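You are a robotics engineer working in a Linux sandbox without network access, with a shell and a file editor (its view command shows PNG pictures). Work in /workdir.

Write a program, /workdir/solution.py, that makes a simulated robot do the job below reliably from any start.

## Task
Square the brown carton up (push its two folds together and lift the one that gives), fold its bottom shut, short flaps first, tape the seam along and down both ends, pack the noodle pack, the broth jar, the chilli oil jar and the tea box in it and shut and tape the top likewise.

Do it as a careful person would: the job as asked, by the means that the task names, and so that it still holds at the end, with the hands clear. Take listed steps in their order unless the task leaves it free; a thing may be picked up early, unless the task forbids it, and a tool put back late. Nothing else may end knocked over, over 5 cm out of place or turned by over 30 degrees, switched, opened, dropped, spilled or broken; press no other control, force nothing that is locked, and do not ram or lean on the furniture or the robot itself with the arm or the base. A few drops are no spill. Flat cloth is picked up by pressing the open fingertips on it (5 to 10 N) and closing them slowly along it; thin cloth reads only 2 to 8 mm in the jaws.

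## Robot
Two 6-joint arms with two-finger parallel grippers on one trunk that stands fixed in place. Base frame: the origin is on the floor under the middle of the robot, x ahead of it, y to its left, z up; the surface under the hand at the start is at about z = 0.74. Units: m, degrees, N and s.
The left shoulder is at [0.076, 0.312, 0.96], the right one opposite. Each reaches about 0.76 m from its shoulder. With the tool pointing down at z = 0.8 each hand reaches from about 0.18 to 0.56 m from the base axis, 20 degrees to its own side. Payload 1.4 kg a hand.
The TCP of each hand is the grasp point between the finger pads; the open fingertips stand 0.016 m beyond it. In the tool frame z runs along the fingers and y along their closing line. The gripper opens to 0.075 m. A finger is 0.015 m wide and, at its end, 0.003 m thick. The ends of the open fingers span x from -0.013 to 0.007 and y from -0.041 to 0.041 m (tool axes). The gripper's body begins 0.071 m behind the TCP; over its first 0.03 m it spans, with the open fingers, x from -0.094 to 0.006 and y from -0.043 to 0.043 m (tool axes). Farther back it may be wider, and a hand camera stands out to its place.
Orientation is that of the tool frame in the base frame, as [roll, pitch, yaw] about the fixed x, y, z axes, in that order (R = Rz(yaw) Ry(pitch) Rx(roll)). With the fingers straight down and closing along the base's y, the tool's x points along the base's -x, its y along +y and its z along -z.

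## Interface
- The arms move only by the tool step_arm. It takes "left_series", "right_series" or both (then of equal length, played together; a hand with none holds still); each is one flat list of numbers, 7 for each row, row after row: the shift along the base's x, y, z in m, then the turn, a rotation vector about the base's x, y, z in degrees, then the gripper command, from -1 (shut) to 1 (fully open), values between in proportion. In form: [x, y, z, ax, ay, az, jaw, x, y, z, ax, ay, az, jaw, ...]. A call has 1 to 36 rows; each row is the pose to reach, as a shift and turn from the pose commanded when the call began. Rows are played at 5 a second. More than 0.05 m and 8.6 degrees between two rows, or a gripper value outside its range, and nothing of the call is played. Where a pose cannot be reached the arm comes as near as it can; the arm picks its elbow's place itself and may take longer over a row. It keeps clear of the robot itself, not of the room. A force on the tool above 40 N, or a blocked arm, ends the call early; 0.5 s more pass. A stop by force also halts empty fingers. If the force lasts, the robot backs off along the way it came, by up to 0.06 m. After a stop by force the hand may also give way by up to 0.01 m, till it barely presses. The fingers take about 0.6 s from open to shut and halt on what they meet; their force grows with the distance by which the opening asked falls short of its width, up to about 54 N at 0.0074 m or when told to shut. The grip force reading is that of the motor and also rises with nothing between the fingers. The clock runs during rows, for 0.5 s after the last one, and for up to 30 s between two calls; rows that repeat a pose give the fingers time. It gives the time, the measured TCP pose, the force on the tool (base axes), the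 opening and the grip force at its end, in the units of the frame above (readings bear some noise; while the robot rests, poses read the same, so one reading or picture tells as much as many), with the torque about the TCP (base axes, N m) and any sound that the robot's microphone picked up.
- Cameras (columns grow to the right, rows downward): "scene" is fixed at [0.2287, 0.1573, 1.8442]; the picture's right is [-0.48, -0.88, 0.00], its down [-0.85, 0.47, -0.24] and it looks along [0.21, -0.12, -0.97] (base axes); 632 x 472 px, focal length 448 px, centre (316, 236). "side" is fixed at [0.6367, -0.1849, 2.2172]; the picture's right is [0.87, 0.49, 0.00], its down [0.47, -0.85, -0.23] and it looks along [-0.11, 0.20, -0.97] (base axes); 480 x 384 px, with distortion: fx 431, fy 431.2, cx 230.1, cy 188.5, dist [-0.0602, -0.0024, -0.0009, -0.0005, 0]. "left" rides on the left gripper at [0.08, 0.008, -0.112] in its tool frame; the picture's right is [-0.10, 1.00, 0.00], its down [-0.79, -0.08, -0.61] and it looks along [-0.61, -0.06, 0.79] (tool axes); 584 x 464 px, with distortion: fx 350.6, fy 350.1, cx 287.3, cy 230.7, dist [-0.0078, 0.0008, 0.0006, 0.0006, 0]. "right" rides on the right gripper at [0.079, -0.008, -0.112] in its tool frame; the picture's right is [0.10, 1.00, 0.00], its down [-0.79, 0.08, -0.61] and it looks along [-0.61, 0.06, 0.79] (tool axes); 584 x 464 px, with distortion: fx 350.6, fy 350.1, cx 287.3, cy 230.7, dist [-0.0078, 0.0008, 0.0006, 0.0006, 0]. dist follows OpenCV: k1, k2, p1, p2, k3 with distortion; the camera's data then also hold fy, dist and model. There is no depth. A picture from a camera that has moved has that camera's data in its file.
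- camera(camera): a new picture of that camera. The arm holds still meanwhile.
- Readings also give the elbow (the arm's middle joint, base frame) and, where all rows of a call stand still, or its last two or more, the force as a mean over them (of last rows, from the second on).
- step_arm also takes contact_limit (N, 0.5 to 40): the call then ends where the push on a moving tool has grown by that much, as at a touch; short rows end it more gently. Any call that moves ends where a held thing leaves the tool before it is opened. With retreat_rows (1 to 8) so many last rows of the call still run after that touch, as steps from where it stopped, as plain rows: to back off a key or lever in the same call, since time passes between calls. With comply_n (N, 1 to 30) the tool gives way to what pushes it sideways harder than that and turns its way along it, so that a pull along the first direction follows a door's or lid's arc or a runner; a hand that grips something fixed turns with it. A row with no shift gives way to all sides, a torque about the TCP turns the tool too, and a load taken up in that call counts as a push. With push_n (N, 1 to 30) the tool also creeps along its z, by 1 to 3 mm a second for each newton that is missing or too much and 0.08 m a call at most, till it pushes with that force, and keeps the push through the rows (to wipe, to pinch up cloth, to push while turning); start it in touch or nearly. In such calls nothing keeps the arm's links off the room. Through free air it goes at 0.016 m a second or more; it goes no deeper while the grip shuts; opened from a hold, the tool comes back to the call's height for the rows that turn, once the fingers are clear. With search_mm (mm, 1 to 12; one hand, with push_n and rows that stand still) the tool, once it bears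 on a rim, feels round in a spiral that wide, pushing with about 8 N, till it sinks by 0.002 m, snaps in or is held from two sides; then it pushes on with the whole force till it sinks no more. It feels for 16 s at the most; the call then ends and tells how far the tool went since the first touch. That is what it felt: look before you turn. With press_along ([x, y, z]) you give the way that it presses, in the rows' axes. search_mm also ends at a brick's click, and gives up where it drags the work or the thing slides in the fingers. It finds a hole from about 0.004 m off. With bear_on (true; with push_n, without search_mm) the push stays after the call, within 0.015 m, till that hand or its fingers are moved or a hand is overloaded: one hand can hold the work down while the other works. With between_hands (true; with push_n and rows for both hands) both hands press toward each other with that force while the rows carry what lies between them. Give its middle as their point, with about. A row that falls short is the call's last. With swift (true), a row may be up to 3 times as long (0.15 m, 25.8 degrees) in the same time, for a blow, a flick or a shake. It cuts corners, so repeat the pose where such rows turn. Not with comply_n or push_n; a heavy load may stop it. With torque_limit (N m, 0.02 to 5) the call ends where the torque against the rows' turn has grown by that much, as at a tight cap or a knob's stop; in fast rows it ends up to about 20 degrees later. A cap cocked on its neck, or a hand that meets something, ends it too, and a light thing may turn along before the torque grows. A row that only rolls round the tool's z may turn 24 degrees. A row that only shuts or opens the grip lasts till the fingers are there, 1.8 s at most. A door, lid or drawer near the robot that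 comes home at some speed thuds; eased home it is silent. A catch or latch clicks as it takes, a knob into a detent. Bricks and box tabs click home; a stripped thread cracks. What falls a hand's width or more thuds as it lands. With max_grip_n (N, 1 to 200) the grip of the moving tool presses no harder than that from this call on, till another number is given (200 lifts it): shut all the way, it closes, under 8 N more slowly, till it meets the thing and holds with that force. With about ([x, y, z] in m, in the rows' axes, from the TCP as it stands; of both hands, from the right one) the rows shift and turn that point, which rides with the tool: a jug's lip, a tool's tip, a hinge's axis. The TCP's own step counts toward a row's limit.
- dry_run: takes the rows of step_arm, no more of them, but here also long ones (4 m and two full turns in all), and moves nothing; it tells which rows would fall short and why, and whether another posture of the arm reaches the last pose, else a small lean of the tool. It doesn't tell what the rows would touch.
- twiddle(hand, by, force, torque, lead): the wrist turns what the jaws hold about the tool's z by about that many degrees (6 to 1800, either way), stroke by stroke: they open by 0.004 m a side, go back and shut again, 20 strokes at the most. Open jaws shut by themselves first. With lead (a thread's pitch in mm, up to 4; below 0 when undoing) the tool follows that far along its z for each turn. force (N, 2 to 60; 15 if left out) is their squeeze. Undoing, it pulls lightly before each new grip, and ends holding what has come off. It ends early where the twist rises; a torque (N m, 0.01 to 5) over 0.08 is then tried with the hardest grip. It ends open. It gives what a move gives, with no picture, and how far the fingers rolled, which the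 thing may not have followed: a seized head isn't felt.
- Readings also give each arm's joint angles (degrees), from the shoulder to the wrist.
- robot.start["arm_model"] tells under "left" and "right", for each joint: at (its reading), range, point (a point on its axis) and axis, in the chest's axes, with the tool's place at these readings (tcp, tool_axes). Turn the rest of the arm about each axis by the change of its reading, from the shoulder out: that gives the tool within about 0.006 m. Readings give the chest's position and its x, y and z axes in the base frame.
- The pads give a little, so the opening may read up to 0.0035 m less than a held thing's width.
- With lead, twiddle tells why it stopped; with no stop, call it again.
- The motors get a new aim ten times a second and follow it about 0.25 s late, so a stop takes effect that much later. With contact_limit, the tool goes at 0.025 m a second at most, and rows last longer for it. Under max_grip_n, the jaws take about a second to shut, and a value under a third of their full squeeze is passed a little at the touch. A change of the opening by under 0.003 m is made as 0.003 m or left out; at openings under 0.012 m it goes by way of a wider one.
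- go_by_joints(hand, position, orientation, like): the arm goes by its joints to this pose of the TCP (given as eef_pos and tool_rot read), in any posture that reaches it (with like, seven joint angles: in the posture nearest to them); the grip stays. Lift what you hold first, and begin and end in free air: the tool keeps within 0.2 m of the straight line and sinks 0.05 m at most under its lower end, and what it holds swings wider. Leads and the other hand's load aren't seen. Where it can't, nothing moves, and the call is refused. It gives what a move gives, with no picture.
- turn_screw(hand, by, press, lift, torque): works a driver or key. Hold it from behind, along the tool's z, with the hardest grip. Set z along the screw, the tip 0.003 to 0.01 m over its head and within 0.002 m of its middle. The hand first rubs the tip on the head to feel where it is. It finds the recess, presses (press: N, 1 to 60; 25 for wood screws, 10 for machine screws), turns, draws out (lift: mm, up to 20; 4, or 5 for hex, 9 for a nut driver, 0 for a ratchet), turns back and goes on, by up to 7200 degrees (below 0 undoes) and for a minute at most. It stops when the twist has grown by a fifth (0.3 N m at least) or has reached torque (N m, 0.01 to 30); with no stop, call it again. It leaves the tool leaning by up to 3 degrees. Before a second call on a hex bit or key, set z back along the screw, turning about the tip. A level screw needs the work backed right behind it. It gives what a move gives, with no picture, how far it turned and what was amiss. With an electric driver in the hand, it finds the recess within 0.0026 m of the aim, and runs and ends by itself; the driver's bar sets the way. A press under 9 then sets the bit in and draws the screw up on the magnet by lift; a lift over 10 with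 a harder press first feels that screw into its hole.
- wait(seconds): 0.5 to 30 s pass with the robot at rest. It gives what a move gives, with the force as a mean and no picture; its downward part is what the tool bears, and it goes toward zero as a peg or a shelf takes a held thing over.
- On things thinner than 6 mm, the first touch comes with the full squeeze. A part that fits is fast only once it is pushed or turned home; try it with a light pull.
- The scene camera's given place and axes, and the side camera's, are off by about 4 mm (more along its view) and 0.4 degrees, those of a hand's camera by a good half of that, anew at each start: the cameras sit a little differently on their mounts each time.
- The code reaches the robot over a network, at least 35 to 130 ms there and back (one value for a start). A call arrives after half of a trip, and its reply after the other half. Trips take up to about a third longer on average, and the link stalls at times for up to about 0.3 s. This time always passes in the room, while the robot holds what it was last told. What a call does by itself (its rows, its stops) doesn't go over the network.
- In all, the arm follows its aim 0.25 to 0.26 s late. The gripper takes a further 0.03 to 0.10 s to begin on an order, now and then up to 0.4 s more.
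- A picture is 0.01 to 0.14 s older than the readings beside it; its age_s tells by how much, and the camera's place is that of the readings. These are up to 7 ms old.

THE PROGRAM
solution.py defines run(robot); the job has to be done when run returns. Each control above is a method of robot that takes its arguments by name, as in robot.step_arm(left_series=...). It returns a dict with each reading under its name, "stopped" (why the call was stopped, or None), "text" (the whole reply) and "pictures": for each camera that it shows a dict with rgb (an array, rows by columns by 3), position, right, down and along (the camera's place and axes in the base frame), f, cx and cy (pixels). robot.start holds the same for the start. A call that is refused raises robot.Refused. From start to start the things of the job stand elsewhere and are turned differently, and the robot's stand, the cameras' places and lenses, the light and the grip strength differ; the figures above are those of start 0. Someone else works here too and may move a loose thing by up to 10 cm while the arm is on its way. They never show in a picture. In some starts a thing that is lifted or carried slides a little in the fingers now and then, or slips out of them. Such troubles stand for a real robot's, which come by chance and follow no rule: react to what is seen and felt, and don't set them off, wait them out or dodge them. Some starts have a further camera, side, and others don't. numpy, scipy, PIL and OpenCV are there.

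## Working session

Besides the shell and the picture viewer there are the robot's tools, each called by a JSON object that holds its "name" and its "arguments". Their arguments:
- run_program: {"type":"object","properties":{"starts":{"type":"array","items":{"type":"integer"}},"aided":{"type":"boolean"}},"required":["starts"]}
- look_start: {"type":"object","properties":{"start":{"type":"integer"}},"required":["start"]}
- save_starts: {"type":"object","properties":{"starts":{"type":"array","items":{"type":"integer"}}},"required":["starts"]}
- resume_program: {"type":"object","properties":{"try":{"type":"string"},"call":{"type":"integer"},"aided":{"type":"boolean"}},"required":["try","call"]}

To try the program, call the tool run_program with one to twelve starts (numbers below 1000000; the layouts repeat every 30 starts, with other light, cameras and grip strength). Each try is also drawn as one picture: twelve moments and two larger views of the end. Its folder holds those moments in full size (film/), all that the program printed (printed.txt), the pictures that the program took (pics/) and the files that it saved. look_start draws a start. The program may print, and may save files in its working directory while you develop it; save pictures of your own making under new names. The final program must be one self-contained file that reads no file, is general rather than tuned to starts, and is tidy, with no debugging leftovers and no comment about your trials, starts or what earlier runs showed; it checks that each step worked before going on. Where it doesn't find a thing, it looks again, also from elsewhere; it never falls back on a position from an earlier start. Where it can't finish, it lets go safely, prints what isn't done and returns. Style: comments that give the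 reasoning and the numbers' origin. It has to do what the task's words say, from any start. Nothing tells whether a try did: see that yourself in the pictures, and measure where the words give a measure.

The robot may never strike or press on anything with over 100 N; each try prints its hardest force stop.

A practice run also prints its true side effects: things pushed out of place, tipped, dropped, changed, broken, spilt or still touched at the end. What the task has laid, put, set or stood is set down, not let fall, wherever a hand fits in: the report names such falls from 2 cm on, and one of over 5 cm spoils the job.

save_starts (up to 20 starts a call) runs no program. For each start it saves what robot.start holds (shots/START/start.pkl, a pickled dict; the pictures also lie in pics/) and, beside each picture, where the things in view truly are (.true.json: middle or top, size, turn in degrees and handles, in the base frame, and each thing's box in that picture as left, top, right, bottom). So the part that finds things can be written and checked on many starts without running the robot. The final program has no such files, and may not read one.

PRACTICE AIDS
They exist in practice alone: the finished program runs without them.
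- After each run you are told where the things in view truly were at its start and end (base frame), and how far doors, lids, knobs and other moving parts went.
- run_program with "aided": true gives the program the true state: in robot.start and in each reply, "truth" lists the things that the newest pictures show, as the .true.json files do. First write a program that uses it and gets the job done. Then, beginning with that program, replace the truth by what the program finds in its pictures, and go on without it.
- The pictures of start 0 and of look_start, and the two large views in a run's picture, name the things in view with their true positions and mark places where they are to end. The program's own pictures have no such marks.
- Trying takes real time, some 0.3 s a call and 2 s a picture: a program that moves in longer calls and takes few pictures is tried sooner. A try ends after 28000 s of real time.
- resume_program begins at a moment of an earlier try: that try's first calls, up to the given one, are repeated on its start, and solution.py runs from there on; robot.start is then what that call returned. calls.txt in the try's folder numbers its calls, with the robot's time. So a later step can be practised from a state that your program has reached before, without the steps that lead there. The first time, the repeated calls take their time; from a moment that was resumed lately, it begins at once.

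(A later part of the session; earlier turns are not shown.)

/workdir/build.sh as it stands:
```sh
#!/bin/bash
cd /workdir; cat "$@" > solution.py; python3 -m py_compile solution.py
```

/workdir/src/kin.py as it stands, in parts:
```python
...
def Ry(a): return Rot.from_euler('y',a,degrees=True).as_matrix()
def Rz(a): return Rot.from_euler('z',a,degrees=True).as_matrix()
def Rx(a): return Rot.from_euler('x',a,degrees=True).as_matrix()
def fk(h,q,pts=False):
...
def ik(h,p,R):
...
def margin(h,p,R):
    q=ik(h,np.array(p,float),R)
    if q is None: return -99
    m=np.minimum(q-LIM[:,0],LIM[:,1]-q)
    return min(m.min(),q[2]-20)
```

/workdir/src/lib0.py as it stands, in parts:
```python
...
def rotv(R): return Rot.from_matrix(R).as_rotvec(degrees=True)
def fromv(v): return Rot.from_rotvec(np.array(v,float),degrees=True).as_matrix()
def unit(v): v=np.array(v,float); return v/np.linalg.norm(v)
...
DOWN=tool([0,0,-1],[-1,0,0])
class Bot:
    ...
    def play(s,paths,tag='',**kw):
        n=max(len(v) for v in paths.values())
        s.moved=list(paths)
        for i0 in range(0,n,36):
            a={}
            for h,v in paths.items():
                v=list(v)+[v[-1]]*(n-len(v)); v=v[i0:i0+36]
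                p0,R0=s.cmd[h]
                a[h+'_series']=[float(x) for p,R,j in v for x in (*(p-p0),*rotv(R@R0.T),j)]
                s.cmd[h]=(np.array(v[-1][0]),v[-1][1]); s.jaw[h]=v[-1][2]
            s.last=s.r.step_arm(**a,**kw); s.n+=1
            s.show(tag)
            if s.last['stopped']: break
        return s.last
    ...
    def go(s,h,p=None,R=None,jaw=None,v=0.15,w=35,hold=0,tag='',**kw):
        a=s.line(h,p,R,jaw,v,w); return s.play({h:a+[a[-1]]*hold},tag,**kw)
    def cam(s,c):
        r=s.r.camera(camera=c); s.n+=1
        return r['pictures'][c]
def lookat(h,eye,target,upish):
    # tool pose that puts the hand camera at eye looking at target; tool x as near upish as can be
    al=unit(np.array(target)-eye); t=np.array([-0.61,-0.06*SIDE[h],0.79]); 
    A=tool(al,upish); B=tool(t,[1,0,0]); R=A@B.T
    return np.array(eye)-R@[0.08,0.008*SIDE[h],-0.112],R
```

{"name": "run_program", "arguments": {"starts": [0], "aided": true}}

```text
start 0: the program ran to its end; ended at 20 s after 17 calls; force stops 0; side effects: none; picture: runs/003_start0/film.png
truly, at the start (base frame, m): brown carton middle [0.494, 0.032, 0.742], turned -79.0 degrees; noodle pack middle [0.526, 0.315, 0.761], turned 98.0 degrees; brown carton inside top [0.455, 0.024, 0.813], turned -79.0 degrees; broth jar middle [0.611, -0.252, 0.773], turned -84.0 degrees; chilli oil jar middle [0.682, -0.185, 0.769], turned -12.0 degrees; tea box middle [0.739, 0.296, 0.77], turned -172.0 degrees; red tape gun middle [0.588, -0.437, 0.769], turned -8.0 degrees; brown carton right bottom flap middle [0.453, -0.16, 0.744], turned to -0.0 degrees (shut 90.0, open 0.0); brown carton back bottom flap middle [0.441, -0.121, 0.751], turned to 0.0 degrees (shut 90.0,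 open 0.0)
truly, at the end (base frame, m): noodle pack middle [0.526, 0.315, 0.761], turned 98.0 degrees; brown carton inside top [0.455, 0.024, 0.813], turned -79.0 degrees; broth jar middle [0.611, -0.252, 0.773], turned -84.0 degrees; chilli oil jar middle [0.682, -0.185, 0.769], turned -12.0 degrees; tea box middle [0.739, 0.296, 0.77], turned -172.0 degrees; brown carton back bottom flap middle [0.441, -0.121, 0.751], turned to 0.0 degrees (shut 90.0, open 0.0); brown carton back wall middle [0.521, -0.105, 0.751], turned to 178.0 degrees (shut 90.0, open 0.0); brown carton left bottom flap middle [0.41, 0.056, 0.748], turned to 0.0 degrees (shut 90.0, open 0.0); brown carton left wall middle [0.486, 0.071, 0.748], turned to 2.0 degrees (shut 90.0, open 0.0); brown carton front bottom flap middle [0.414, 0.016, 0.742], turned to 0.0 degrees (shut 90.0, open 0.0); brown carton left top flap middle [0.562, 0.086, 0.748], turned to 0.0 degrees (shut 90.0, open 0.0); brown carton back top flap middle [0.601, -0.09, 0.751], turned to 0.0 degrees (shut 90.0, open 0.0); brown carton front top flap middle [0.574, 0.048, 0.742], turned to 0.0 degrees (shut 90.0, open 0.0); red tape gun middle [0.588, -0.437, 0.769], turned -8.0 degrees
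truly, parts that move: brown carton right bottom flap turns from 90 (shut) to 0 (open) degrees: -0 at the start, -0 to -0 on the way, -0 at the end; brown carton back bottom flap turns from 90 (shut) to 0 (open) degrees: 0 at the start, 0 to 0 on the way, 0 at the end; brown carton back wall turns from 90 (shut) to 0 (open) degrees: 178 at the start, 178 to 178 on the way, 178 at the end; brown carton back top flap turns from 90 (shut) to 0 (open) degrees: 0 at the start, 0 to 0 on the way, 0 at the end; brown carton right wall turns from 90 (shut) to 0 (open) degrees: 2 at the start, 2 to 2 on the way, 2 at the end; brown carton right top flap turns from 90 (shut) to 0 (open) degrees: -0 at the start, -0 to -0 on the way, -0 at the end; brown carton front bottom flap turns from 90 (shut) to 0 (open) degrees: 0 at the start, 0 to 0 on the way, 0 at the end; brown carton left bottom flap turns from 90 (shut) to 0 (open) degrees: 0 at the start, 0 to 0 on the way, 0 at the end
: 0, "foot_top_z": [0.74, 0.798]}, {"name": "tea box", "centre": [0.739, 0.296, 0.77], "size": [0.048, 0.048, 0.06], "yaw": -172.0, "tilt": 0, "foot_top_z": [0.74, 0.8]}, {"name": "red tape gun", "centre": [0.588, -0.437, 0.769], "size": [0.307, 0.125, 0.058], "yaw": -8.0, "tilt": 0, "foot_top_z": [0.74, 0.798], "handles": [[0.493, -0.442, 0.769]]}, {"name": "brown carton right bottom flap", "centre": [0.453, -0.16, 0.744], "handles": [[0.422, -0.143, 0.743]], "moves": "turns", "axis": [-0.19, 0.98, -0.03], "pivot": [0.488, -0.153, 0.744], "now": -0.0, "shut_open": [90.0, 0.0]}, {"name": "brown carton back bottom flap", "centre": [0.441, -0.121, 0.751], "handles": [[0.421, -0.161, 0.751]], "moves": "turns", "axis": [0.19, -0.98, 0.0], "pivot": [0.476, -0.114, 0.751], "now": 0.0, "shut_open": [90.0,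 0.0]}, {"name": "brown carton back wall", "centre": [0.521, -0.105, 0.751], "moves": "turns", "axis": [-0.98, -0.19, 0.0], "pivot": [0.542, -0.213, 0.749], "now": 178.0, "shut_open": [90.0, 0.0]}, {"name": "brown carton back top flap", "centre": [0.601, -0.09, 0.751], "handles": [[0.628, -0.084, 0.751]], "moves": "turns", "axis": [-0.19, 0.98, 0.0], "pivot": [0.566, -0.097, 0.751], "now": 0.0, "shut_open": [90.0, 0.0]}]
[ 0.4816 -0.4394  0.9489] [-15.5025  56.7473  27.4075  94.0496  93.3943 -15.5203]
[2] t=3.2  | r p[ 0.4656 -0.4389  0.9543] e[-16.    0.5   5.4] er[ 2.1 -1.1  0.6] F[-7.0, 1.5, -2.2] w0.075 g0.0
[ 0.5552 -0.4391  0.9136] None
[4] t=4.2  | r p[ 0.466  -0.4387  0.9542] e[-89.2   0.4  40.6] er[  1.9 -13.9   0. ] F[-2.1, -0.2, 0.7] w0.075 g0.1
[ 0.5171 -0.3264  0.9069] None
[6] t=6.5  | r p[ 0.4303 -0.3229  0.9379] e[-86.8   3.5  31. ] er[ 2.7 -9.   8.4] F[5.1, 2.7, 1.4] w0.075 g0.0
[ 0.4853 -0.5232  0.9077] None
[8] t=9.4  | r p[ 0.3962 -0.5236  0.9419] e[-89.1  -0.4  34.2] er[ -2.2 -10.6  -7.1] F[-7.0, 7.4, -2.5] w0.075 g0.1
[10] t=11.4  | r p[ 0.4093 -0.4346  0.8876] e[-90.7   5.4  27.6] er[  1.4 -11.4   0. ] F[6.6, -3.2, -0.6] w0.075 g0.1
[12] t=13.1  | r p[ 0.4834 -0.4374  0.8973] e[-96.6   2.6  37.3] er[ -0.  -11.5  -0.4] F[-7.2, 2.1, -0.1] w0.075 g0.1
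[14] t=16.2  | r p[ 0.3584 -0.1955  0.9734] e[-91.6   4.5  23.4] er[  0.4 -11.   -0.1] F[1.0, 0.4, -2.9] w0.075 g0.0
[0.4376 0.0634 1.0449] [ 20.9008  13.7245  84.4624  46.0529  48.5591 -45.9206]
[0.3976 0.1403 1.0314] [ 23.6565  10.6971  81.6498  66.213   76.724  -39.6695]
[15] t=19.8  | l p[0.3909 0.1466 1.029 ] e[-6.7  6.3 -2.4] er[0.7 0.6 1.3] F[-6.4, 3.0, -4.9] w0.075 g0.1
13.25404953956604
```

```bash
cd /workdir; ls runs/003_start0 runs/003_start0/*/; head -c 2500 runs/003_start0/printed.txt; cat runs/003_start0/calls.txt | cut -c1-200
```

```text
runs/003_start0:
calls.txt
film
film.png
pics
printed.txt
solution.py

runs/003_start0/film/:
00_0s.png
01_0s.png
02_6s.png
03_6s.png
04_13s.png
05_13s.png
06_20s.png
07_20s.png
08_20s.png
09_20s.png
10_20s.png
11_20s.png

runs/003_start0/pics/:
000_left.json
000_left.png
000_right.json
000_right.png
000_scene.json
000_scene.png
000_side.json
000_side.png
003_right.json
003_right.png
005_right.json
005_right.png
008_right.json
008_right.png
010_right.json
010_right.png
012_right.json
012_right.png
015_right.json
015_right.png
019_left.json
019_left.png
020_scene.json
020_scene.png
['Refused', 'start']
[1] t=2.2  | r p[ 0.45   -0.4403  0.9552] e[ 0.  -0.3  5.2] er[-0.4 -0.8  0.2] F[-4.7, 0.6, -1.5] w0.075 g0.0
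clock: 2.2
left_eef_pos: [0.2516, 0.4726, 1.0058]
left_tool_rot: [179.6, 0.0, -179.4]
left_contact_force: [-0.2, -0.2, -0.4]
left_mean force: [-0.09, -0.18, -0.07]
left_ft_torque: [-0.02, 0.0, -0.01]
left_width: 0.075
left_grasp_force: 0.1
left_joint angles: [-36.1, 4.4, 0.0, 94.2, 81.2, 90.3, -35.5]
left_elbow: [0.0931, 0.324, 1.2229]
right_eef_pos: [0.45, -0.4403, 0.9552]
right_tool_rot: [-179.6, 0.8, -179.8]
right_contact_force: [-4.7, 0.6, -1.5]
right_mean force: [-7.83, 2.26, -2.73]
right_ft_torque: [-0.07, 0.03, 0.03]
right_width: 0.075
right_grasp_force: 0.0
right_joint angles: [-17.8, 44.3, 0.0, 48.6, 86.2, 90.2, -18.0]
right_elbow: [0.2552, -0.363, 1.149]
right joints allow a turn about the tool's z of: [140.0, -100.0]
chest position: [-0.0001, 0.0001, 0.9601]
chest axes: [[1.0, 0.0, 0.0], [0.0, 1.0, 0.0], [0.0, 0.0, 1.0]] [] ['stopped', 'text', 'clock', 'left_eef_pos', 'left_tool_rot', 'left_contact_force', 'left_mean force', 'left_ft_torque', 'left_width', 'left_grasp_force', 'left_joint angles', 'left_elbow', 'right_eef_pos', 'right_tool_rot', 'right_contact_force', 'right_mean force', 'right_ft_torque', 'right_width', 'right_grasp_force', 'right_joint angles', 'right_elbow', "right joints allow a turn about the tool's z of", 'chest position', 'chest axes', 'truth', 'pictures'] 1.0825035572052002
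[{"name": "brown carton", "centre": [0.494, 0.032, 0.742], "size": [0.22, 0.091, 0.004], "yaw": -79.0, "tilt": 0, "foot_top_z": [0.74, 0.743]}, {"name": "noodle pack", "centre": [0.526, 0.315, 0.761], "size": [0.115, 0.05, 0.042], "yaw": 98.0, "tilt": 0, "foot_top_z": [0.74, 0.782]}, {"name": "brown carton inside", "top": [0.455, 0.024, 0.813], "size": [0.208, 0.128], "yaw": -79.0}, {"name": "broth jar", "centre": [0.611, -0.252, 0.773], "size": [0.052, 0.052, 0.066], "yaw": -84.0, "tilt": 0, "foot_top_z": [0.74, 0.806]}, {"name": "chilli oil jar", "centre": [0.682, -0.185, 0.769], "size": [0.044, 0.044, 0.058], "yaw": -12.0, "tilt": 0, "foot_top_z": [0.74, 0.798]}, {"name": "tea box", "centre": [0.739, 0.296, 0.77], "size": [0.048, 0.048, 0.06], "yaw": -172.0, "tilt": 0, "foot_top_z": [0.74, 0.8]}, {"name": "red tape gun", "centre": [0.588, -0.437, 0.769], "size": [0.307, 0.125, 0.058], "yaw": -8.0, "tilt": 0, "foot_top_z": [0.74, 0.798], "handles": [[0.493, -0.442, 0.769]]}, {"name": "brown carton right bottom flap", "cen1 2.2 s step_arm
2 3.2 s step_arm
3 3.3 s camera
4 4.2 s step_arm
5 4.3 s camera
6 6.5 s step_arm
7 6.6 s camera
8 9.4 s step_arm
9 9.5 s camera
10 11.4 s step_arm
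11 11.5 s camera
12 13.1 s step_arm
13 13.2 s camera
14 16.2 s step_arm
15 19.8 s step_arm
16 19.9 s camera
17 20.1 s camera
```

View /workdir/runs/003_start0/film.png

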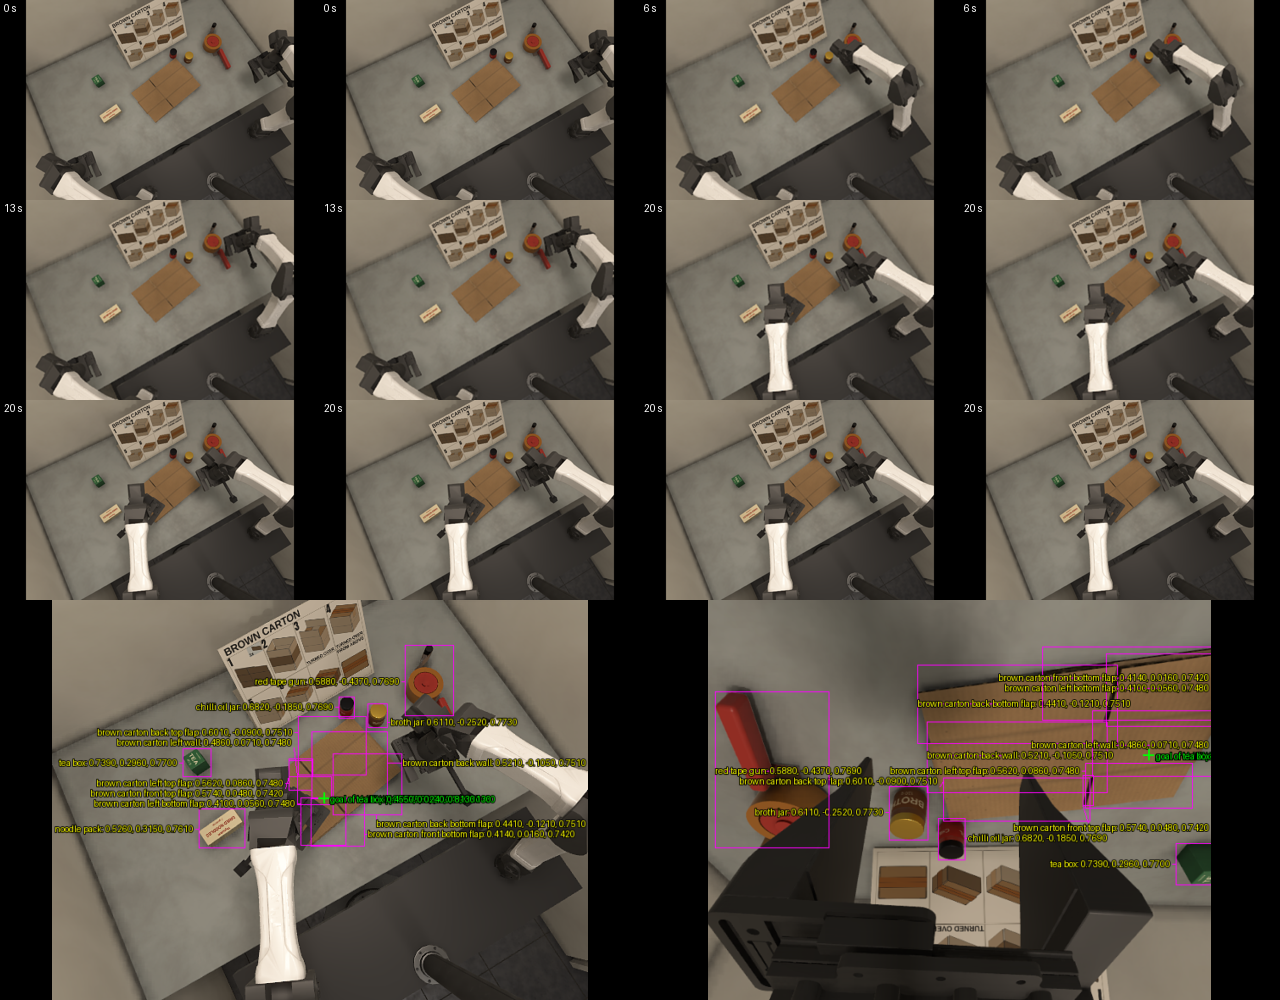

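```bash
cd /workdir; cat > dev/m.py <<'E'
#!/usr/bin/env python3
# montage: m.py cols scale files...
import sys,cv2,numpy as np,os
c=int(sys.argv[1]); sc=float(sys.argv[2]); ims=[]
for f in sys.argv[3:]:
    im=cv2.imread(f); 
    W,H=int(632*sc),int(472*sc)
    k=min(W/im.shape[1],H/im.shape[0])
    im=cv2.resize(im,None,fx=k,fy=k,interpolation=cv2.INTER_CUBIC if k>1 else cv2.INTER_AREA)
    o=np.zeros((H,W,3),np.uint8); o[:im.shape[0],:im.shape[1]]=im[:H,:W]
    cv2.putText(o,os.path.basename(f)[:-4],(4,16),0,0.55,(0,255,0),1); ims.append(o)
while len(ims)%c: ims.append(ims[0]*0)
cv2.imwrite('/workdir/dev/img/m.png',np.vstack([np.hstack(ims[i:i+c]) for i in range(0,len(ims),c)]))
E
chmod +x dev/m.py; dev/m.py 3 1 runs/003_start0/pics/0{03,08,10,12,15,19}_*.png
```

```text
(no output)
```

View /workdir/dev/img/m.png

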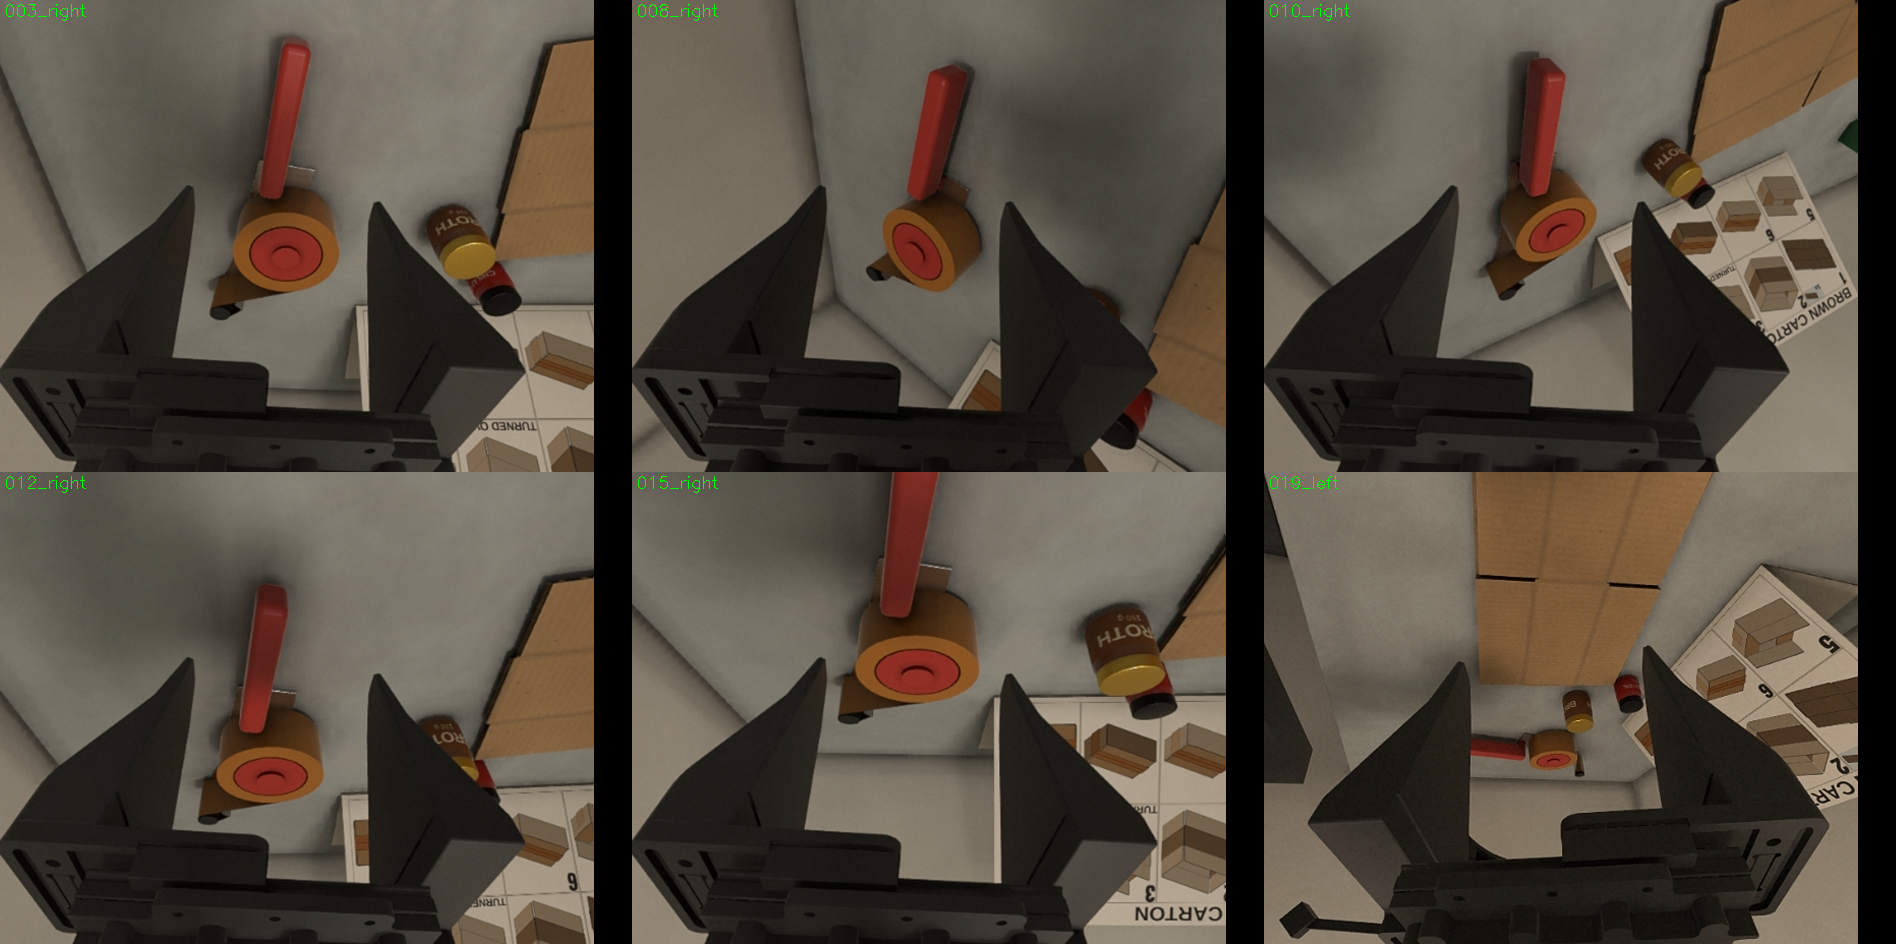

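```bash
cd /workdir; python3 - <<'E'
s=open('src/lib0.py').read()
s=s.replace("""                p0,R0=s.cmd[h]
                a[h""","""                p0,R0=s.cmd[h]
                bad=[(np.round(p,3),ik(h,p,R)) for p,R,j in v if margin(h,p,R)<0]
                if bad: raise RuntimeError(f'unreachable {h} {tag} {bad[0]}')
                a[h""")
open('src/lib0.py','w').write(s)
E
cat > dev/ws.py <<'E'
exec(open('src/kin.py').read());exec(open('src/lib0.py').read())
# reach (radial distance from J1 axis) vs pitch & height, roll 0
for tilt in (-20,0,15,30,45,60,75,90):
    o=[]
    for z in (0.76,0.8,0.85,0.9,0.95,1.0,1.05,1.1):
        ok=[r for r in np.arange(0.1,0.85,0.01) if margin('right',[0.06+r,-0.3,z],Ry(-tilt)@DOWN)>1]
        o.append(f'{z}:{min(ok):.2f}-{max(ok):.2f}' if ok else f'{z}:none')
    print(tilt,*o)
E
python3 dev/ws.py
cat > src/e2.py <<'E'
def run(robot):
    b=Bot(robot)
    R=Rz(-8)@DOWN
    b.go('right',[0.51,-0.444,0.86],R,hold=2)
    b.cam('right')
    b.go('right',[0.51,-0.444,0.775],R,hold=2,v=0.08)
    b.cam('right')
    b.go('right',jaw=-1,hold=5)
    b.cam('right')
    b.go('right',[0.48,-0.444,0.9],R,hold=2,v=0.08)
    b.cam('right')
    b.go('right',[0.33,-0.2,0.93],Rz(60)@DOWN,hold=2)
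    b.cam('right'); b.cam('scene')
    G=np.array([0.33,-0.2,0.92])+Rz(68)@[0.2,-0.03,0]
    p,R=lookat('left',G+[-0.05,0.17,0.15],G-[0,0,0.04],[0,0,-1]); print(p,ik('left',p,R))
    b.go('left',p,R,hold=2); b.cam('left')
E
./build.sh src/kin.py src/lib0.py src/e2.py
```

```text
-20 0.76:0.10-0.40 0.8:0.10-0.39 0.85:0.10-0.36 0.9:0.10-0.32 0.95:0.10-0.25 1.0:none 1.05:none 1.1:none
0 0.76:0.10-0.48 0.8:0.10-0.48 0.85:0.10-0.47 0.9:0.10-0.45 0.95:0.10-0.41 1.0:0.11-0.34 1.05:none 1.1:none
15 0.76:0.12-0.55 0.8:0.10-0.54 0.85:0.10-0.53 0.9:0.10-0.52 0.95:0.10-0.49 1.0:0.10-0.46 1.05:0.13-0.40 1.1:none
30 0.76:0.19-0.61 0.8:0.16-0.61 0.85:0.10-0.60 0.9:0.10-0.58 0.95:0.10-0.56 1.0:0.10-0.54 1.05:0.10-0.50 1.1:0.13-0.45
45 0.76:0.25-0.67 0.8:0.24-0.67 0.85:0.14-0.66 0.9:0.12-0.65 0.95:0.10-0.63 1.0:0.10-0.61 1.05:0.10-0.58 1.1:0.10-0.54
60 0.76:0.32-0.71 0.8:0.30-0.72 0.85:0.29-0.71 0.9:0.19-0.71 0.95:0.16-0.69 1.0:0.13-0.68 1.05:0.13-0.65 1.1:0.13-0.62
75 0.76:0.47-0.74 0.8:0.43-0.75 0.85:0.35-0.75 0.9:0.32-0.75 0.95:0.22-0.74 1.0:0.20-0.73 1.05:0.16-0.71 1.1:0.15-0.69
90 0.76:0.59-0.75 0.8:0.57-0.76 0.85:0.54-0.77 0.9:0.48-0.77 0.95:0.35-0.77 1.0:0.30-0.76 1.05:0.22-0.75 1.1:0.19-0.74
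```

{"name": "run_program", "arguments": {"starts": [0]}}

```text
start 0: the program crashed; ended at 0 s after 0 calls; force stops 0; side effects: none; picture: runs/004_start0/film.png
truly, at the start (base frame, m): brown carton middle [0.494, 0.032, 0.742], turned -79.0 degrees; noodle pack middle [0.526, 0.315, 0.761], turned 98.0 degrees; brown carton inside top [0.455, 0.024, 0.813], turned -79.0 degrees; broth jar middle [0.611, -0.252, 0.773], turned -84.0 degrees; chilli oil jar middle [0.682, -0.185, 0.769], turned -12.0 degrees; tea box middle [0.739, 0.296, 0.77], turned -172.0 degrees; red tape gun middle [0.588, -0.437, 0.769], turned -8.0 degrees; brown carton right bottom flap middle [0.453, -0.16, 0.744], turned to -0.0 degrees (shut 90.0, open 0.0); brown carton back bottom flap middle [0.441, -0.121, 0.751], turned to 0.0 degrees (shut 90.0, open 0.0)
truly, at the end (base frame, m): brown carton middle [0.494, 0.032, 0.742], turned -79.0 degrees; noodle pack middle [0.526, 0.315, 0.761], turned 98.0 degrees; brown carton inside top [0.455, 0.024, 0.813], turned -79.0 degrees; broth jar middle [0.611, -0.252, 0.773], turned -84.0 degrees; chilli oil jar middle [0.682, -0.185, 0.769], turned -12.0 degrees; tea box middle [0.739, 0.296, 0.77], turned -172.0 degrees; red tape gun middle [0.588, -0.437, 0.769], turned -8.0 degrees; brown carton right bottom flap middle [0.453, -0.16, 0.744], turned to -0.0 degrees (shut 90.0, open 0.0); brown carton back bottom flap middle [0.441, -0.121, 0.751], turned to 0.0 degrees (shut 90.0, open 0.0)
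truly, parts that move: brown carton right bottom flap turns from 90 (shut) to 0 (open) degrees: -0 at the start, -0 to -0 on the way, -0 at the end; brown carton back bottom flap turns from 90 (shut) to 0 (open) degrees: 0 at the start, 0 to 0 on the way, 0 at the end
Traceback (most recent call last):
  File "solution.py", line 95, in run
    b.go('right',[0.51,-0.444,0.86],R,hold=2)
    ~~~~^^^^^^^^^^^^^^^^^^^^^^^^^^^^^^^^^^^^^
  File "solution.py", line 83, in go
    a=s.line(h,p,R,jaw,v,w); return s.play({h:a+[a[-1]]*hold},tag,**kw)
                                    ~~~~~~^^^^^^^^^^^^^^^^^^^^^^^^^^^^^
  File "solution.py", line 69, in play
    if bad: raise RuntimeError(f'unreachable {h} {tag} {bad[0]}')
            ^^^^^^^^^^^^^^^^^^^^^^^^^^^^^^^^^^^^^^^^^^^^^^^^^^^^^
RuntimeError: unreachable right  (array([ 0.51 , -0.444,  0.86 ]), array([-16.9175,  70.9367,  20.4451,  88.6182,  90.    ,  -8.9175]))
```

```bash
cd /workdir; cat > dev/stub.py <<'E'
# kinematic stand-in for the robot: checks rows and reach offline
import sys,pickle,runpy,copy,numpy as np
from scipy.spatial.transform import Rotation as Rot
class Robot:
    class Refused(Exception): pass
    def __init__(s,st):
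        s.start=pickle.load(open(f'/workdir/shots/{st}/start.pkl','rb')); s.d=copy.deepcopy(s.start)
    def step_arm(s,left_series=None,right_series=None,**k):
        for h,a in(('left',left_series),('right',right_series)):
            if a is None: continue
            a=np.array(a).reshape(-1,7); assert len(a)<=36
            z=np.vstack([np.zeros(7),a])
            assert np.linalg.norm(np.diff(z[:,:3],axis=0),axis=1).max()<=0.05,'step'
            r=Rot.from_rotvec(z[:,3:6],degrees=True)
            assert np.degrees((r[1:]*r[:-1].inv()).magnitude()).max()<=8.6,'turn'
            s.d[h+'_eef_pos']=list(np.array(s.d[h+'_eef_pos'])+a[-1,:3])
            s.d[h+'_tool_rot']=list((r[-1]*Rot.from_euler('xyz',s.d[h+'_tool_rot'],degrees=True)).as_euler('xyz',degrees=True))
            s.d[h+'_width']=(a[-1,6]+1)*0.0375
        return dict(s.d)
    def camera(s,camera): return dict(s.d)
    def wait(s,seconds): return dict(s.d)
if __name__=='__main__':
    import os; os.makedirs('/tmp/stub',exist_ok=True); os.chdir('/tmp/stub')
    runpy.run_path('/workdir/solution.py')['run'](Robot(int(sys.argv[1]) if len(sys.argv)>1 else 0))
E
cat >> src/lib0.py <<'E'
def best_look(h,eye,target):
    al=unit(np.array(target)-eye); u=unit(np.cross(al,[0.01,0.02,1])); best=None
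    for a in range(0,360,10):
        p,R=lookat(h,np.array(eye),target,fromv(al*a)@u); m=margin(h,p,R)
        if best is None or m>best[0]: best=(m,p,R)
    return best
def jline(b,h,p,R,jaw=None,w=30):
    q0=ik(h,*b.cmd[h]); q1=ik(h,np.array(p,float),R); jaw=b.jaw[h] if jaw is None else jaw
    n=max(1,int(np.ceil(np.abs(q1-q0).max()/(w/5))))
    while True:
        P=[b.cmd[h]]+[fk(h,q0+(q1-q0)*t) for t in np.arange(1,n+1)/n]
        if all(np.linalg.norm(a[0]-c[0])<0.04 and np.linalg.norm(rotv(a[1]@c[1].T))<8 for a,c in zip(P,P[1:])): break
        n+=2
    return [(p,R,jaw) for p,R in P[1:]]
def jgo(b,h,p,R,jaw=None,tag=''):
    a=jline(b,h,p,R,jaw); return b.play({h:a+a[-1:]*2},tag)
E
cat > src/e2.py <<'E'
def run(robot):
    b=Bot(robot); b.show=lambda t:None
    R=Rz(-8)@Ry(-20)@DOWN
    b.go('right',[0.51,-0.444,0.86],R,hold=2)
    b.go('right',[0.51,-0.444,0.772],R,hold=2,v=0.08)
    b.cam('right')
    b.go('right',jaw=-1,hold=5); print(b.last['text'])
    b.cam('right')
    b.go('right',[0.48,-0.444,0.9],R,hold=2,v=0.08)
    b.cam('right')
    Rg=Rz(50)
    b.go('right',[0.33,-0.2,0.95],Rg@Ry(-20)@DOWN,hold=2)
    b.cam('right'); b.cam('scene')
    G=np.array([0.33,-0.2,0.95])+Rg@[0.19,-0.01,0]
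    for d in ([0,0.15,0.17],[-0.15,0.15,0.12],[0.08,0.2,0.1]):
        m,p,R=best_look('left',G+d,G-[0,0,0.05]); print(m,p,ik('left',p,R))
        if m>0: jgo(b,'left',p,R); b.cam('left')
    for roll in (45,90):
        b.go('right',[0.33,-0.2,0.95],Rg@Rx(roll)@Ry(-20)@DOWN,hold=2); b.cam('left')
E
./build.sh src/kin.py src/lib0.py src/e2.py; python3 dev/stub.py 2>&1 | tail -8
```

```text
    ~~~~^^^^^^^^^^^^^^^^^^^^^^^^^^^^^^^^^^^^^^^^^^^^^^^^^^^^^^^^^^
  File "/workdir/solution.py", line 83, in go
    a=s.line(h,p,R,jaw,v,w); return s.play({h:a+[a[-1]]*hold},tag,**kw)
                                    ~~~~~~^^^^^^^^^^^^^^^^^^^^^^^^^^^^^
  File "/workdir/solution.py", line 69, in play
    if bad: raise RuntimeError(f'unreachable {h} {tag} {bad[0]}')
            ^^^^^^^^^^^^^^^^^^^^^^^^^^^^^^^^^^^^^^^^^^^^^^^^^^^^^
RuntimeError: unreachable right  (array([ 0.33, -0.2 ,  0.95]), array([  0.3168,  31.022 ,  87.7583,  91.2654,  42.5971, -53.4149]))
```

```bash
cd /workdir; sed -i 's/for roll in (45,90):/for roll in (-45,-90):/' src/e2.py; ./build.sh src/kin.py src/lib0.py src/e2.py; python3 dev/stub.py 2>&1 | tail -4
```

```text
  File "/workdir/solution.py", line 69, in play
    if bad: raise RuntimeError(f'unreachable {h} {tag} {bad[0]}')
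            ^^^^^^^^^^^^^^^^^^^^^^^^^^^^^^^^^^^^^^^^^^^^^^^^^^^^^
RuntimeError: unreachable right  (array([ 0.33, -0.2 ,  0.95]), array([ 56.9899,  24.5589, 161.7631, -96.322 , 166.9899, -90.    ]))
```

```bash
cd /workdir; python3 - <<'E'
s=open('src/e2.py').read()
s=s[:s.index("    for roll in")]+'''    jgo(b,'left',[0.3,0.3,1.0],Ry(-20)@DOWN)
    R=Rz(0)@Rx(70)@Ry(-20)@DOWN
    jgo(b,'right',[0.36,-0.1,0.98],R); b.cam('right')
    G=np.array([0.36+0.2,-0.1,0.96])
    for d in ([-0.05,0.17,0.02],[0.03,0.15,0.08]):
        m,p,R=best_look('left',G+d,G+[0,0,-0.03]); print(m,p,ik('left',p,R))
        if m>0: jgo(b,'left',p,R); b.cam('left')
    b.cam('scene')
'''
open('src/e2.py','w').write(s)
E
./build.sh src/kin.py src/lib0.py src/e2.py; python3 dev/stub.py 2>&1 | tail -6
```

```text
chest axes: [[1.0, -0.0004, 0.0], [0.0004, 1.0, 0.0], [0.0, 0.0, 1.0]]
28.547104073637172 [0.4634 0.0145 1.0041] [ 44.9392  30.9014  66.6646  59.4529 104.2116 -80.2894]
46.31886410435308 [0.3881 0.0174 0.9821] [ 58.1067  22.0026  91.5539  41.6811 130.3317 -40.0739]
25.40562374699482 [0.5008 0.0358 0.9675] [ 30.2144  36.867   60.7283  62.5944  73.0307 -91.9482]
57.970508569315655 [ 0.5506 -0.0552  0.9391] [ 39.4528  38.9985  77.9705  11.5675  90.2179 -56.8094]
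21.067642700927067 [ 0.5725 -0.0588  0.9572] [ 36.0325  44.9823  60.8944  32.5664  79.0563 -96.9324]
```

```bash
cd /workdir; sed -i 's/for d in (\[0,0.15,0.17\],\[-0.15,0.15,0.12\],\[0.08,0.2,0.1\])/for d in ([0,0.19,0.2],[-0.18,0.18,0.14],[0.08,0.24,0.12])/; s/for d in (\[-0.05,0.17,0.02\],\[0.03,0.15,0.08\])/for d in ([-0.07,0.24,0.03],[0.03,0.23,0.1])/' src/e2.py;  ./build.sh src/kin.py src/lib0.py src/e2.py; python3 dev/stub.py 2>&1 | tail -5
```

```text
26.984257102586866 [0.4634 0.0487 1.0381] [ 40.807   23.8514  69.4662  61.0157 100.5423 -83.3013]
45.33523093337186 [0.3602 0.0453 1.0058] [ 59.6944  11.9248  99.7803  42.6648 131.4542 -38.4889]
22.065156180446508 [0.5065 0.0724 0.9893] [ 25.8491  33.9969  60.3812  65.9348  71.814  -92.5466]
64.9184928066717 [0.53   0.0132 0.9537] [ 32.2045  27.6441  88.9922  15.7639  80.684  -53.0815]
28.48920938741496 [0.5783 0.0121 0.9895] [ 28.4314  40.2036  58.5948  43.1885  73.0474 -89.5108]
```

{"name": "run_program", "arguments": {"starts": [0], "aided": true}}

```text
start 0: the program ran to its end; ended at 39 s after 24 calls; force stops 0; side effects: kit gun is still touched; picture: runs/005_start0/film.png
truly, at the start (base frame, m): brown carton middle [0.494, 0.032, 0.742], turned -79.0 degrees; noodle pack middle [0.526, 0.315, 0.761], turned 98.0 degrees; brown carton inside top [0.455, 0.024, 0.813], turned -79.0 degrees; broth jar middle [0.611, -0.252, 0.773], turned -84.0 degrees; chilli oil jar middle [0.682, -0.185, 0.769], turned -12.0 degrees; tea box middle [0.739, 0.296, 0.77], turned -172.0 degrees; red tape gun middle [0.588, -0.437, 0.769], turned -8.0 degrees; brown carton right bottom flap middle [0.453, -0.16, 0.744], turned to -0.0 degrees (shut 90.0, open 0.0); brown carton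 back bottom flap middle [0.441, -0.121, 0.751], turned to 0.0 degrees (shut 90.0, open 0.0)
truly, at the end (base frame, m): brown carton middle [0.494, 0.032, 0.742], turned -79.0 degrees; noodle pack middle [0.526, 0.315, 0.761], turned 98.0 degrees; brown carton inside top [0.455, 0.024, 0.813], turned -79.0 degrees; broth jar middle [0.611, -0.252, 0.773], turned -84.0 degrees; chilli oil jar middle [0.682, -0.185, 0.769], turned -12.0 degrees; tea box middle [0.739, 0.296, 0.77], turned -172.0 degrees; red tape gun middle [0.432, -0.092, 0.957], turned -4.0 degrees; brown carton back bottom flap middle [0.441, -0.121, 0.751], turned to 0.0 degrees (shut 90.0, open 0.0); brown carton right bottom flap middle [0.453, -0.16, 0.744], turned to -0.0 degrees (shut 90.0, open 0.0); brown carton front top flap middle [0.574, 0.048, 0.742], turned to 0.0 degrees (shut 90.0, open 0.0); brown carton left top flap middle [0.562, 0.086, 0.748], turned to 0.0 degrees (shut 90.0, open 0.0); brown carton front bottom flap middle [0.414, 0.016, 0.742], turned to 0.0 degrees (shut 90.0, open 0.0); brown carton back top flap middle [0.601, -0.09, 0.751], turned to 0.0 degrees (shut 90.0, open 0.0); brown carton left wall middle [0.486, 0.071, 0.748], turned to 2.0 degrees (shut 90.0, open 0.0); brown carton back wall middle [0.521, -0.105, 0.751], turned to 178.0 degrees (shut 90.0, open 0.0); brown carton left bottom flap middle [0.41, 0.056, 0.748], turned to 0.0 degrees (shut 90.0, open 0.0)
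truly, parts that move: brown carton right bottom flap turns from 90 (shut) to 0 (open) degrees: -0 at the start, -0 to -0 on the way, -0 at the end; brown carton back bottom flap turns from 90 (shut) to 0 (open) degrees: 0 at the start, 0 to 0 on the way, 0 at the end; brown carton back wall turns from 90 (shut) to 0 (open) degrees: 178 at the start, 178 to 178 on the way, 178 at the end; brown carton back top flap turns from 90 (shut) to 0 (open) degrees: 0 at the start, 0 to 0 on the way, 0 at the end; brown carton right wall turns from 90 (shut) to 0 (open) degrees: 2 at the start, 2 to 2 on the way, 2 at the end; brown carton right top flap turns from 90 (shut) to 0 (open) degrees: -0 at the start, -0 to -0 on the way, -0 at the end; brown carton front bottom flap turns from 90 (shut) to 0 (open) degrees: 0 at the start, 0 to 0 on the way, 0 at the end; brown carton left bottom flap turns from 90 (shut) to 0 (open) degrees: 0 at the start, 0 to 0 on the way, 0 at the end
clock: 7.3
left_eef_pos: [0.2516, 0.4726, 1.0058]
left_tool_rot: [179.6, 0.0, -179.4]
left_contact_force: [-0.1, 1.3, 0.9]
left_mean force: [-0.13, 0.01, -0.07]
left_ft_torque: [0.01, -0.02, -0.01]
left_width: 0.075
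left_grasp_force: 0.1
left_joint angles: [-36.1, 4.4, 0.0, 94.2, 81.2, 90.3, -35.5]
left_elbow: [0.0931, 0.324, 1.2229]
right_eef_pos: [0.5133, -0.4475, 0.7849]
right_tool_rot: [-179.3, 20.7, 172.3]
right_contact_force: [-1.6, 0.1, 3.6]
right_mean force: [-1.21, 0.43, 3.38]
right_ft_torque: [-0.11, 0.15, 0.05]
right_width: 0.0218
right_grasp_force: 53.7
right_joint angles: [-18.2, 46.0, 0.0, 85.6, 27.9, 87.0, -9.8]
right_elbow: [0.26, -0.3661, 1.1432]
right joints allow a turn about the tool's z of: [130.0, -110.0]
chest position: [-0.0002, 0.0002, 0.9601]
chest axes: [[1.0, 0.0, 0.0001], [0.0, 1.0, -0.0001], [-0.0001, 0.0001, 1.0]]
26.984257102586866 [0.4634 0.0487 1.0381] [ 40.807   23.8514  69.4662  61.0157 100.5423 -83.3013]
45.33523093337186 [0.3602 0.0453 1.0058] [ 59.6944  11.9248  99.7803  42.6648 131.4542 -38.4889]
22.065156180446508 [0.5065 0.0724 0.9893] [ 25.8491  33.9969  60.3812  65.9348  71.814  -92.5466]
64.9184928066717 [0.53   0.0132 0.9537] [ 32.2045  27.6441  88.9922  15.7639  80.684  -53.0815]
28.48920938741496 [0.5783 0.0121 0.9895] [ 28.4314  40.2036  58.5948  43.1885  73.0474 -89.5108]
```

```bash
cd /workdir; ls runs/005_start0/pics/*.png | xargs -n1 basename | tr '\n' ' '; dev/m.py 3 1 $(ls runs/005_start0/pics/*.png | grep -v 000_ | tail -9)
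```

```text
000_left.png 000_right.png 000_scene.png 000_side.png 004_right.png 006_right.png 009_right.png 011_right.png 012_scene.png 014_left.png 017_left.png 019_left.png 023_right.png 026_left.png 028_left.png 029_scene.png 
```

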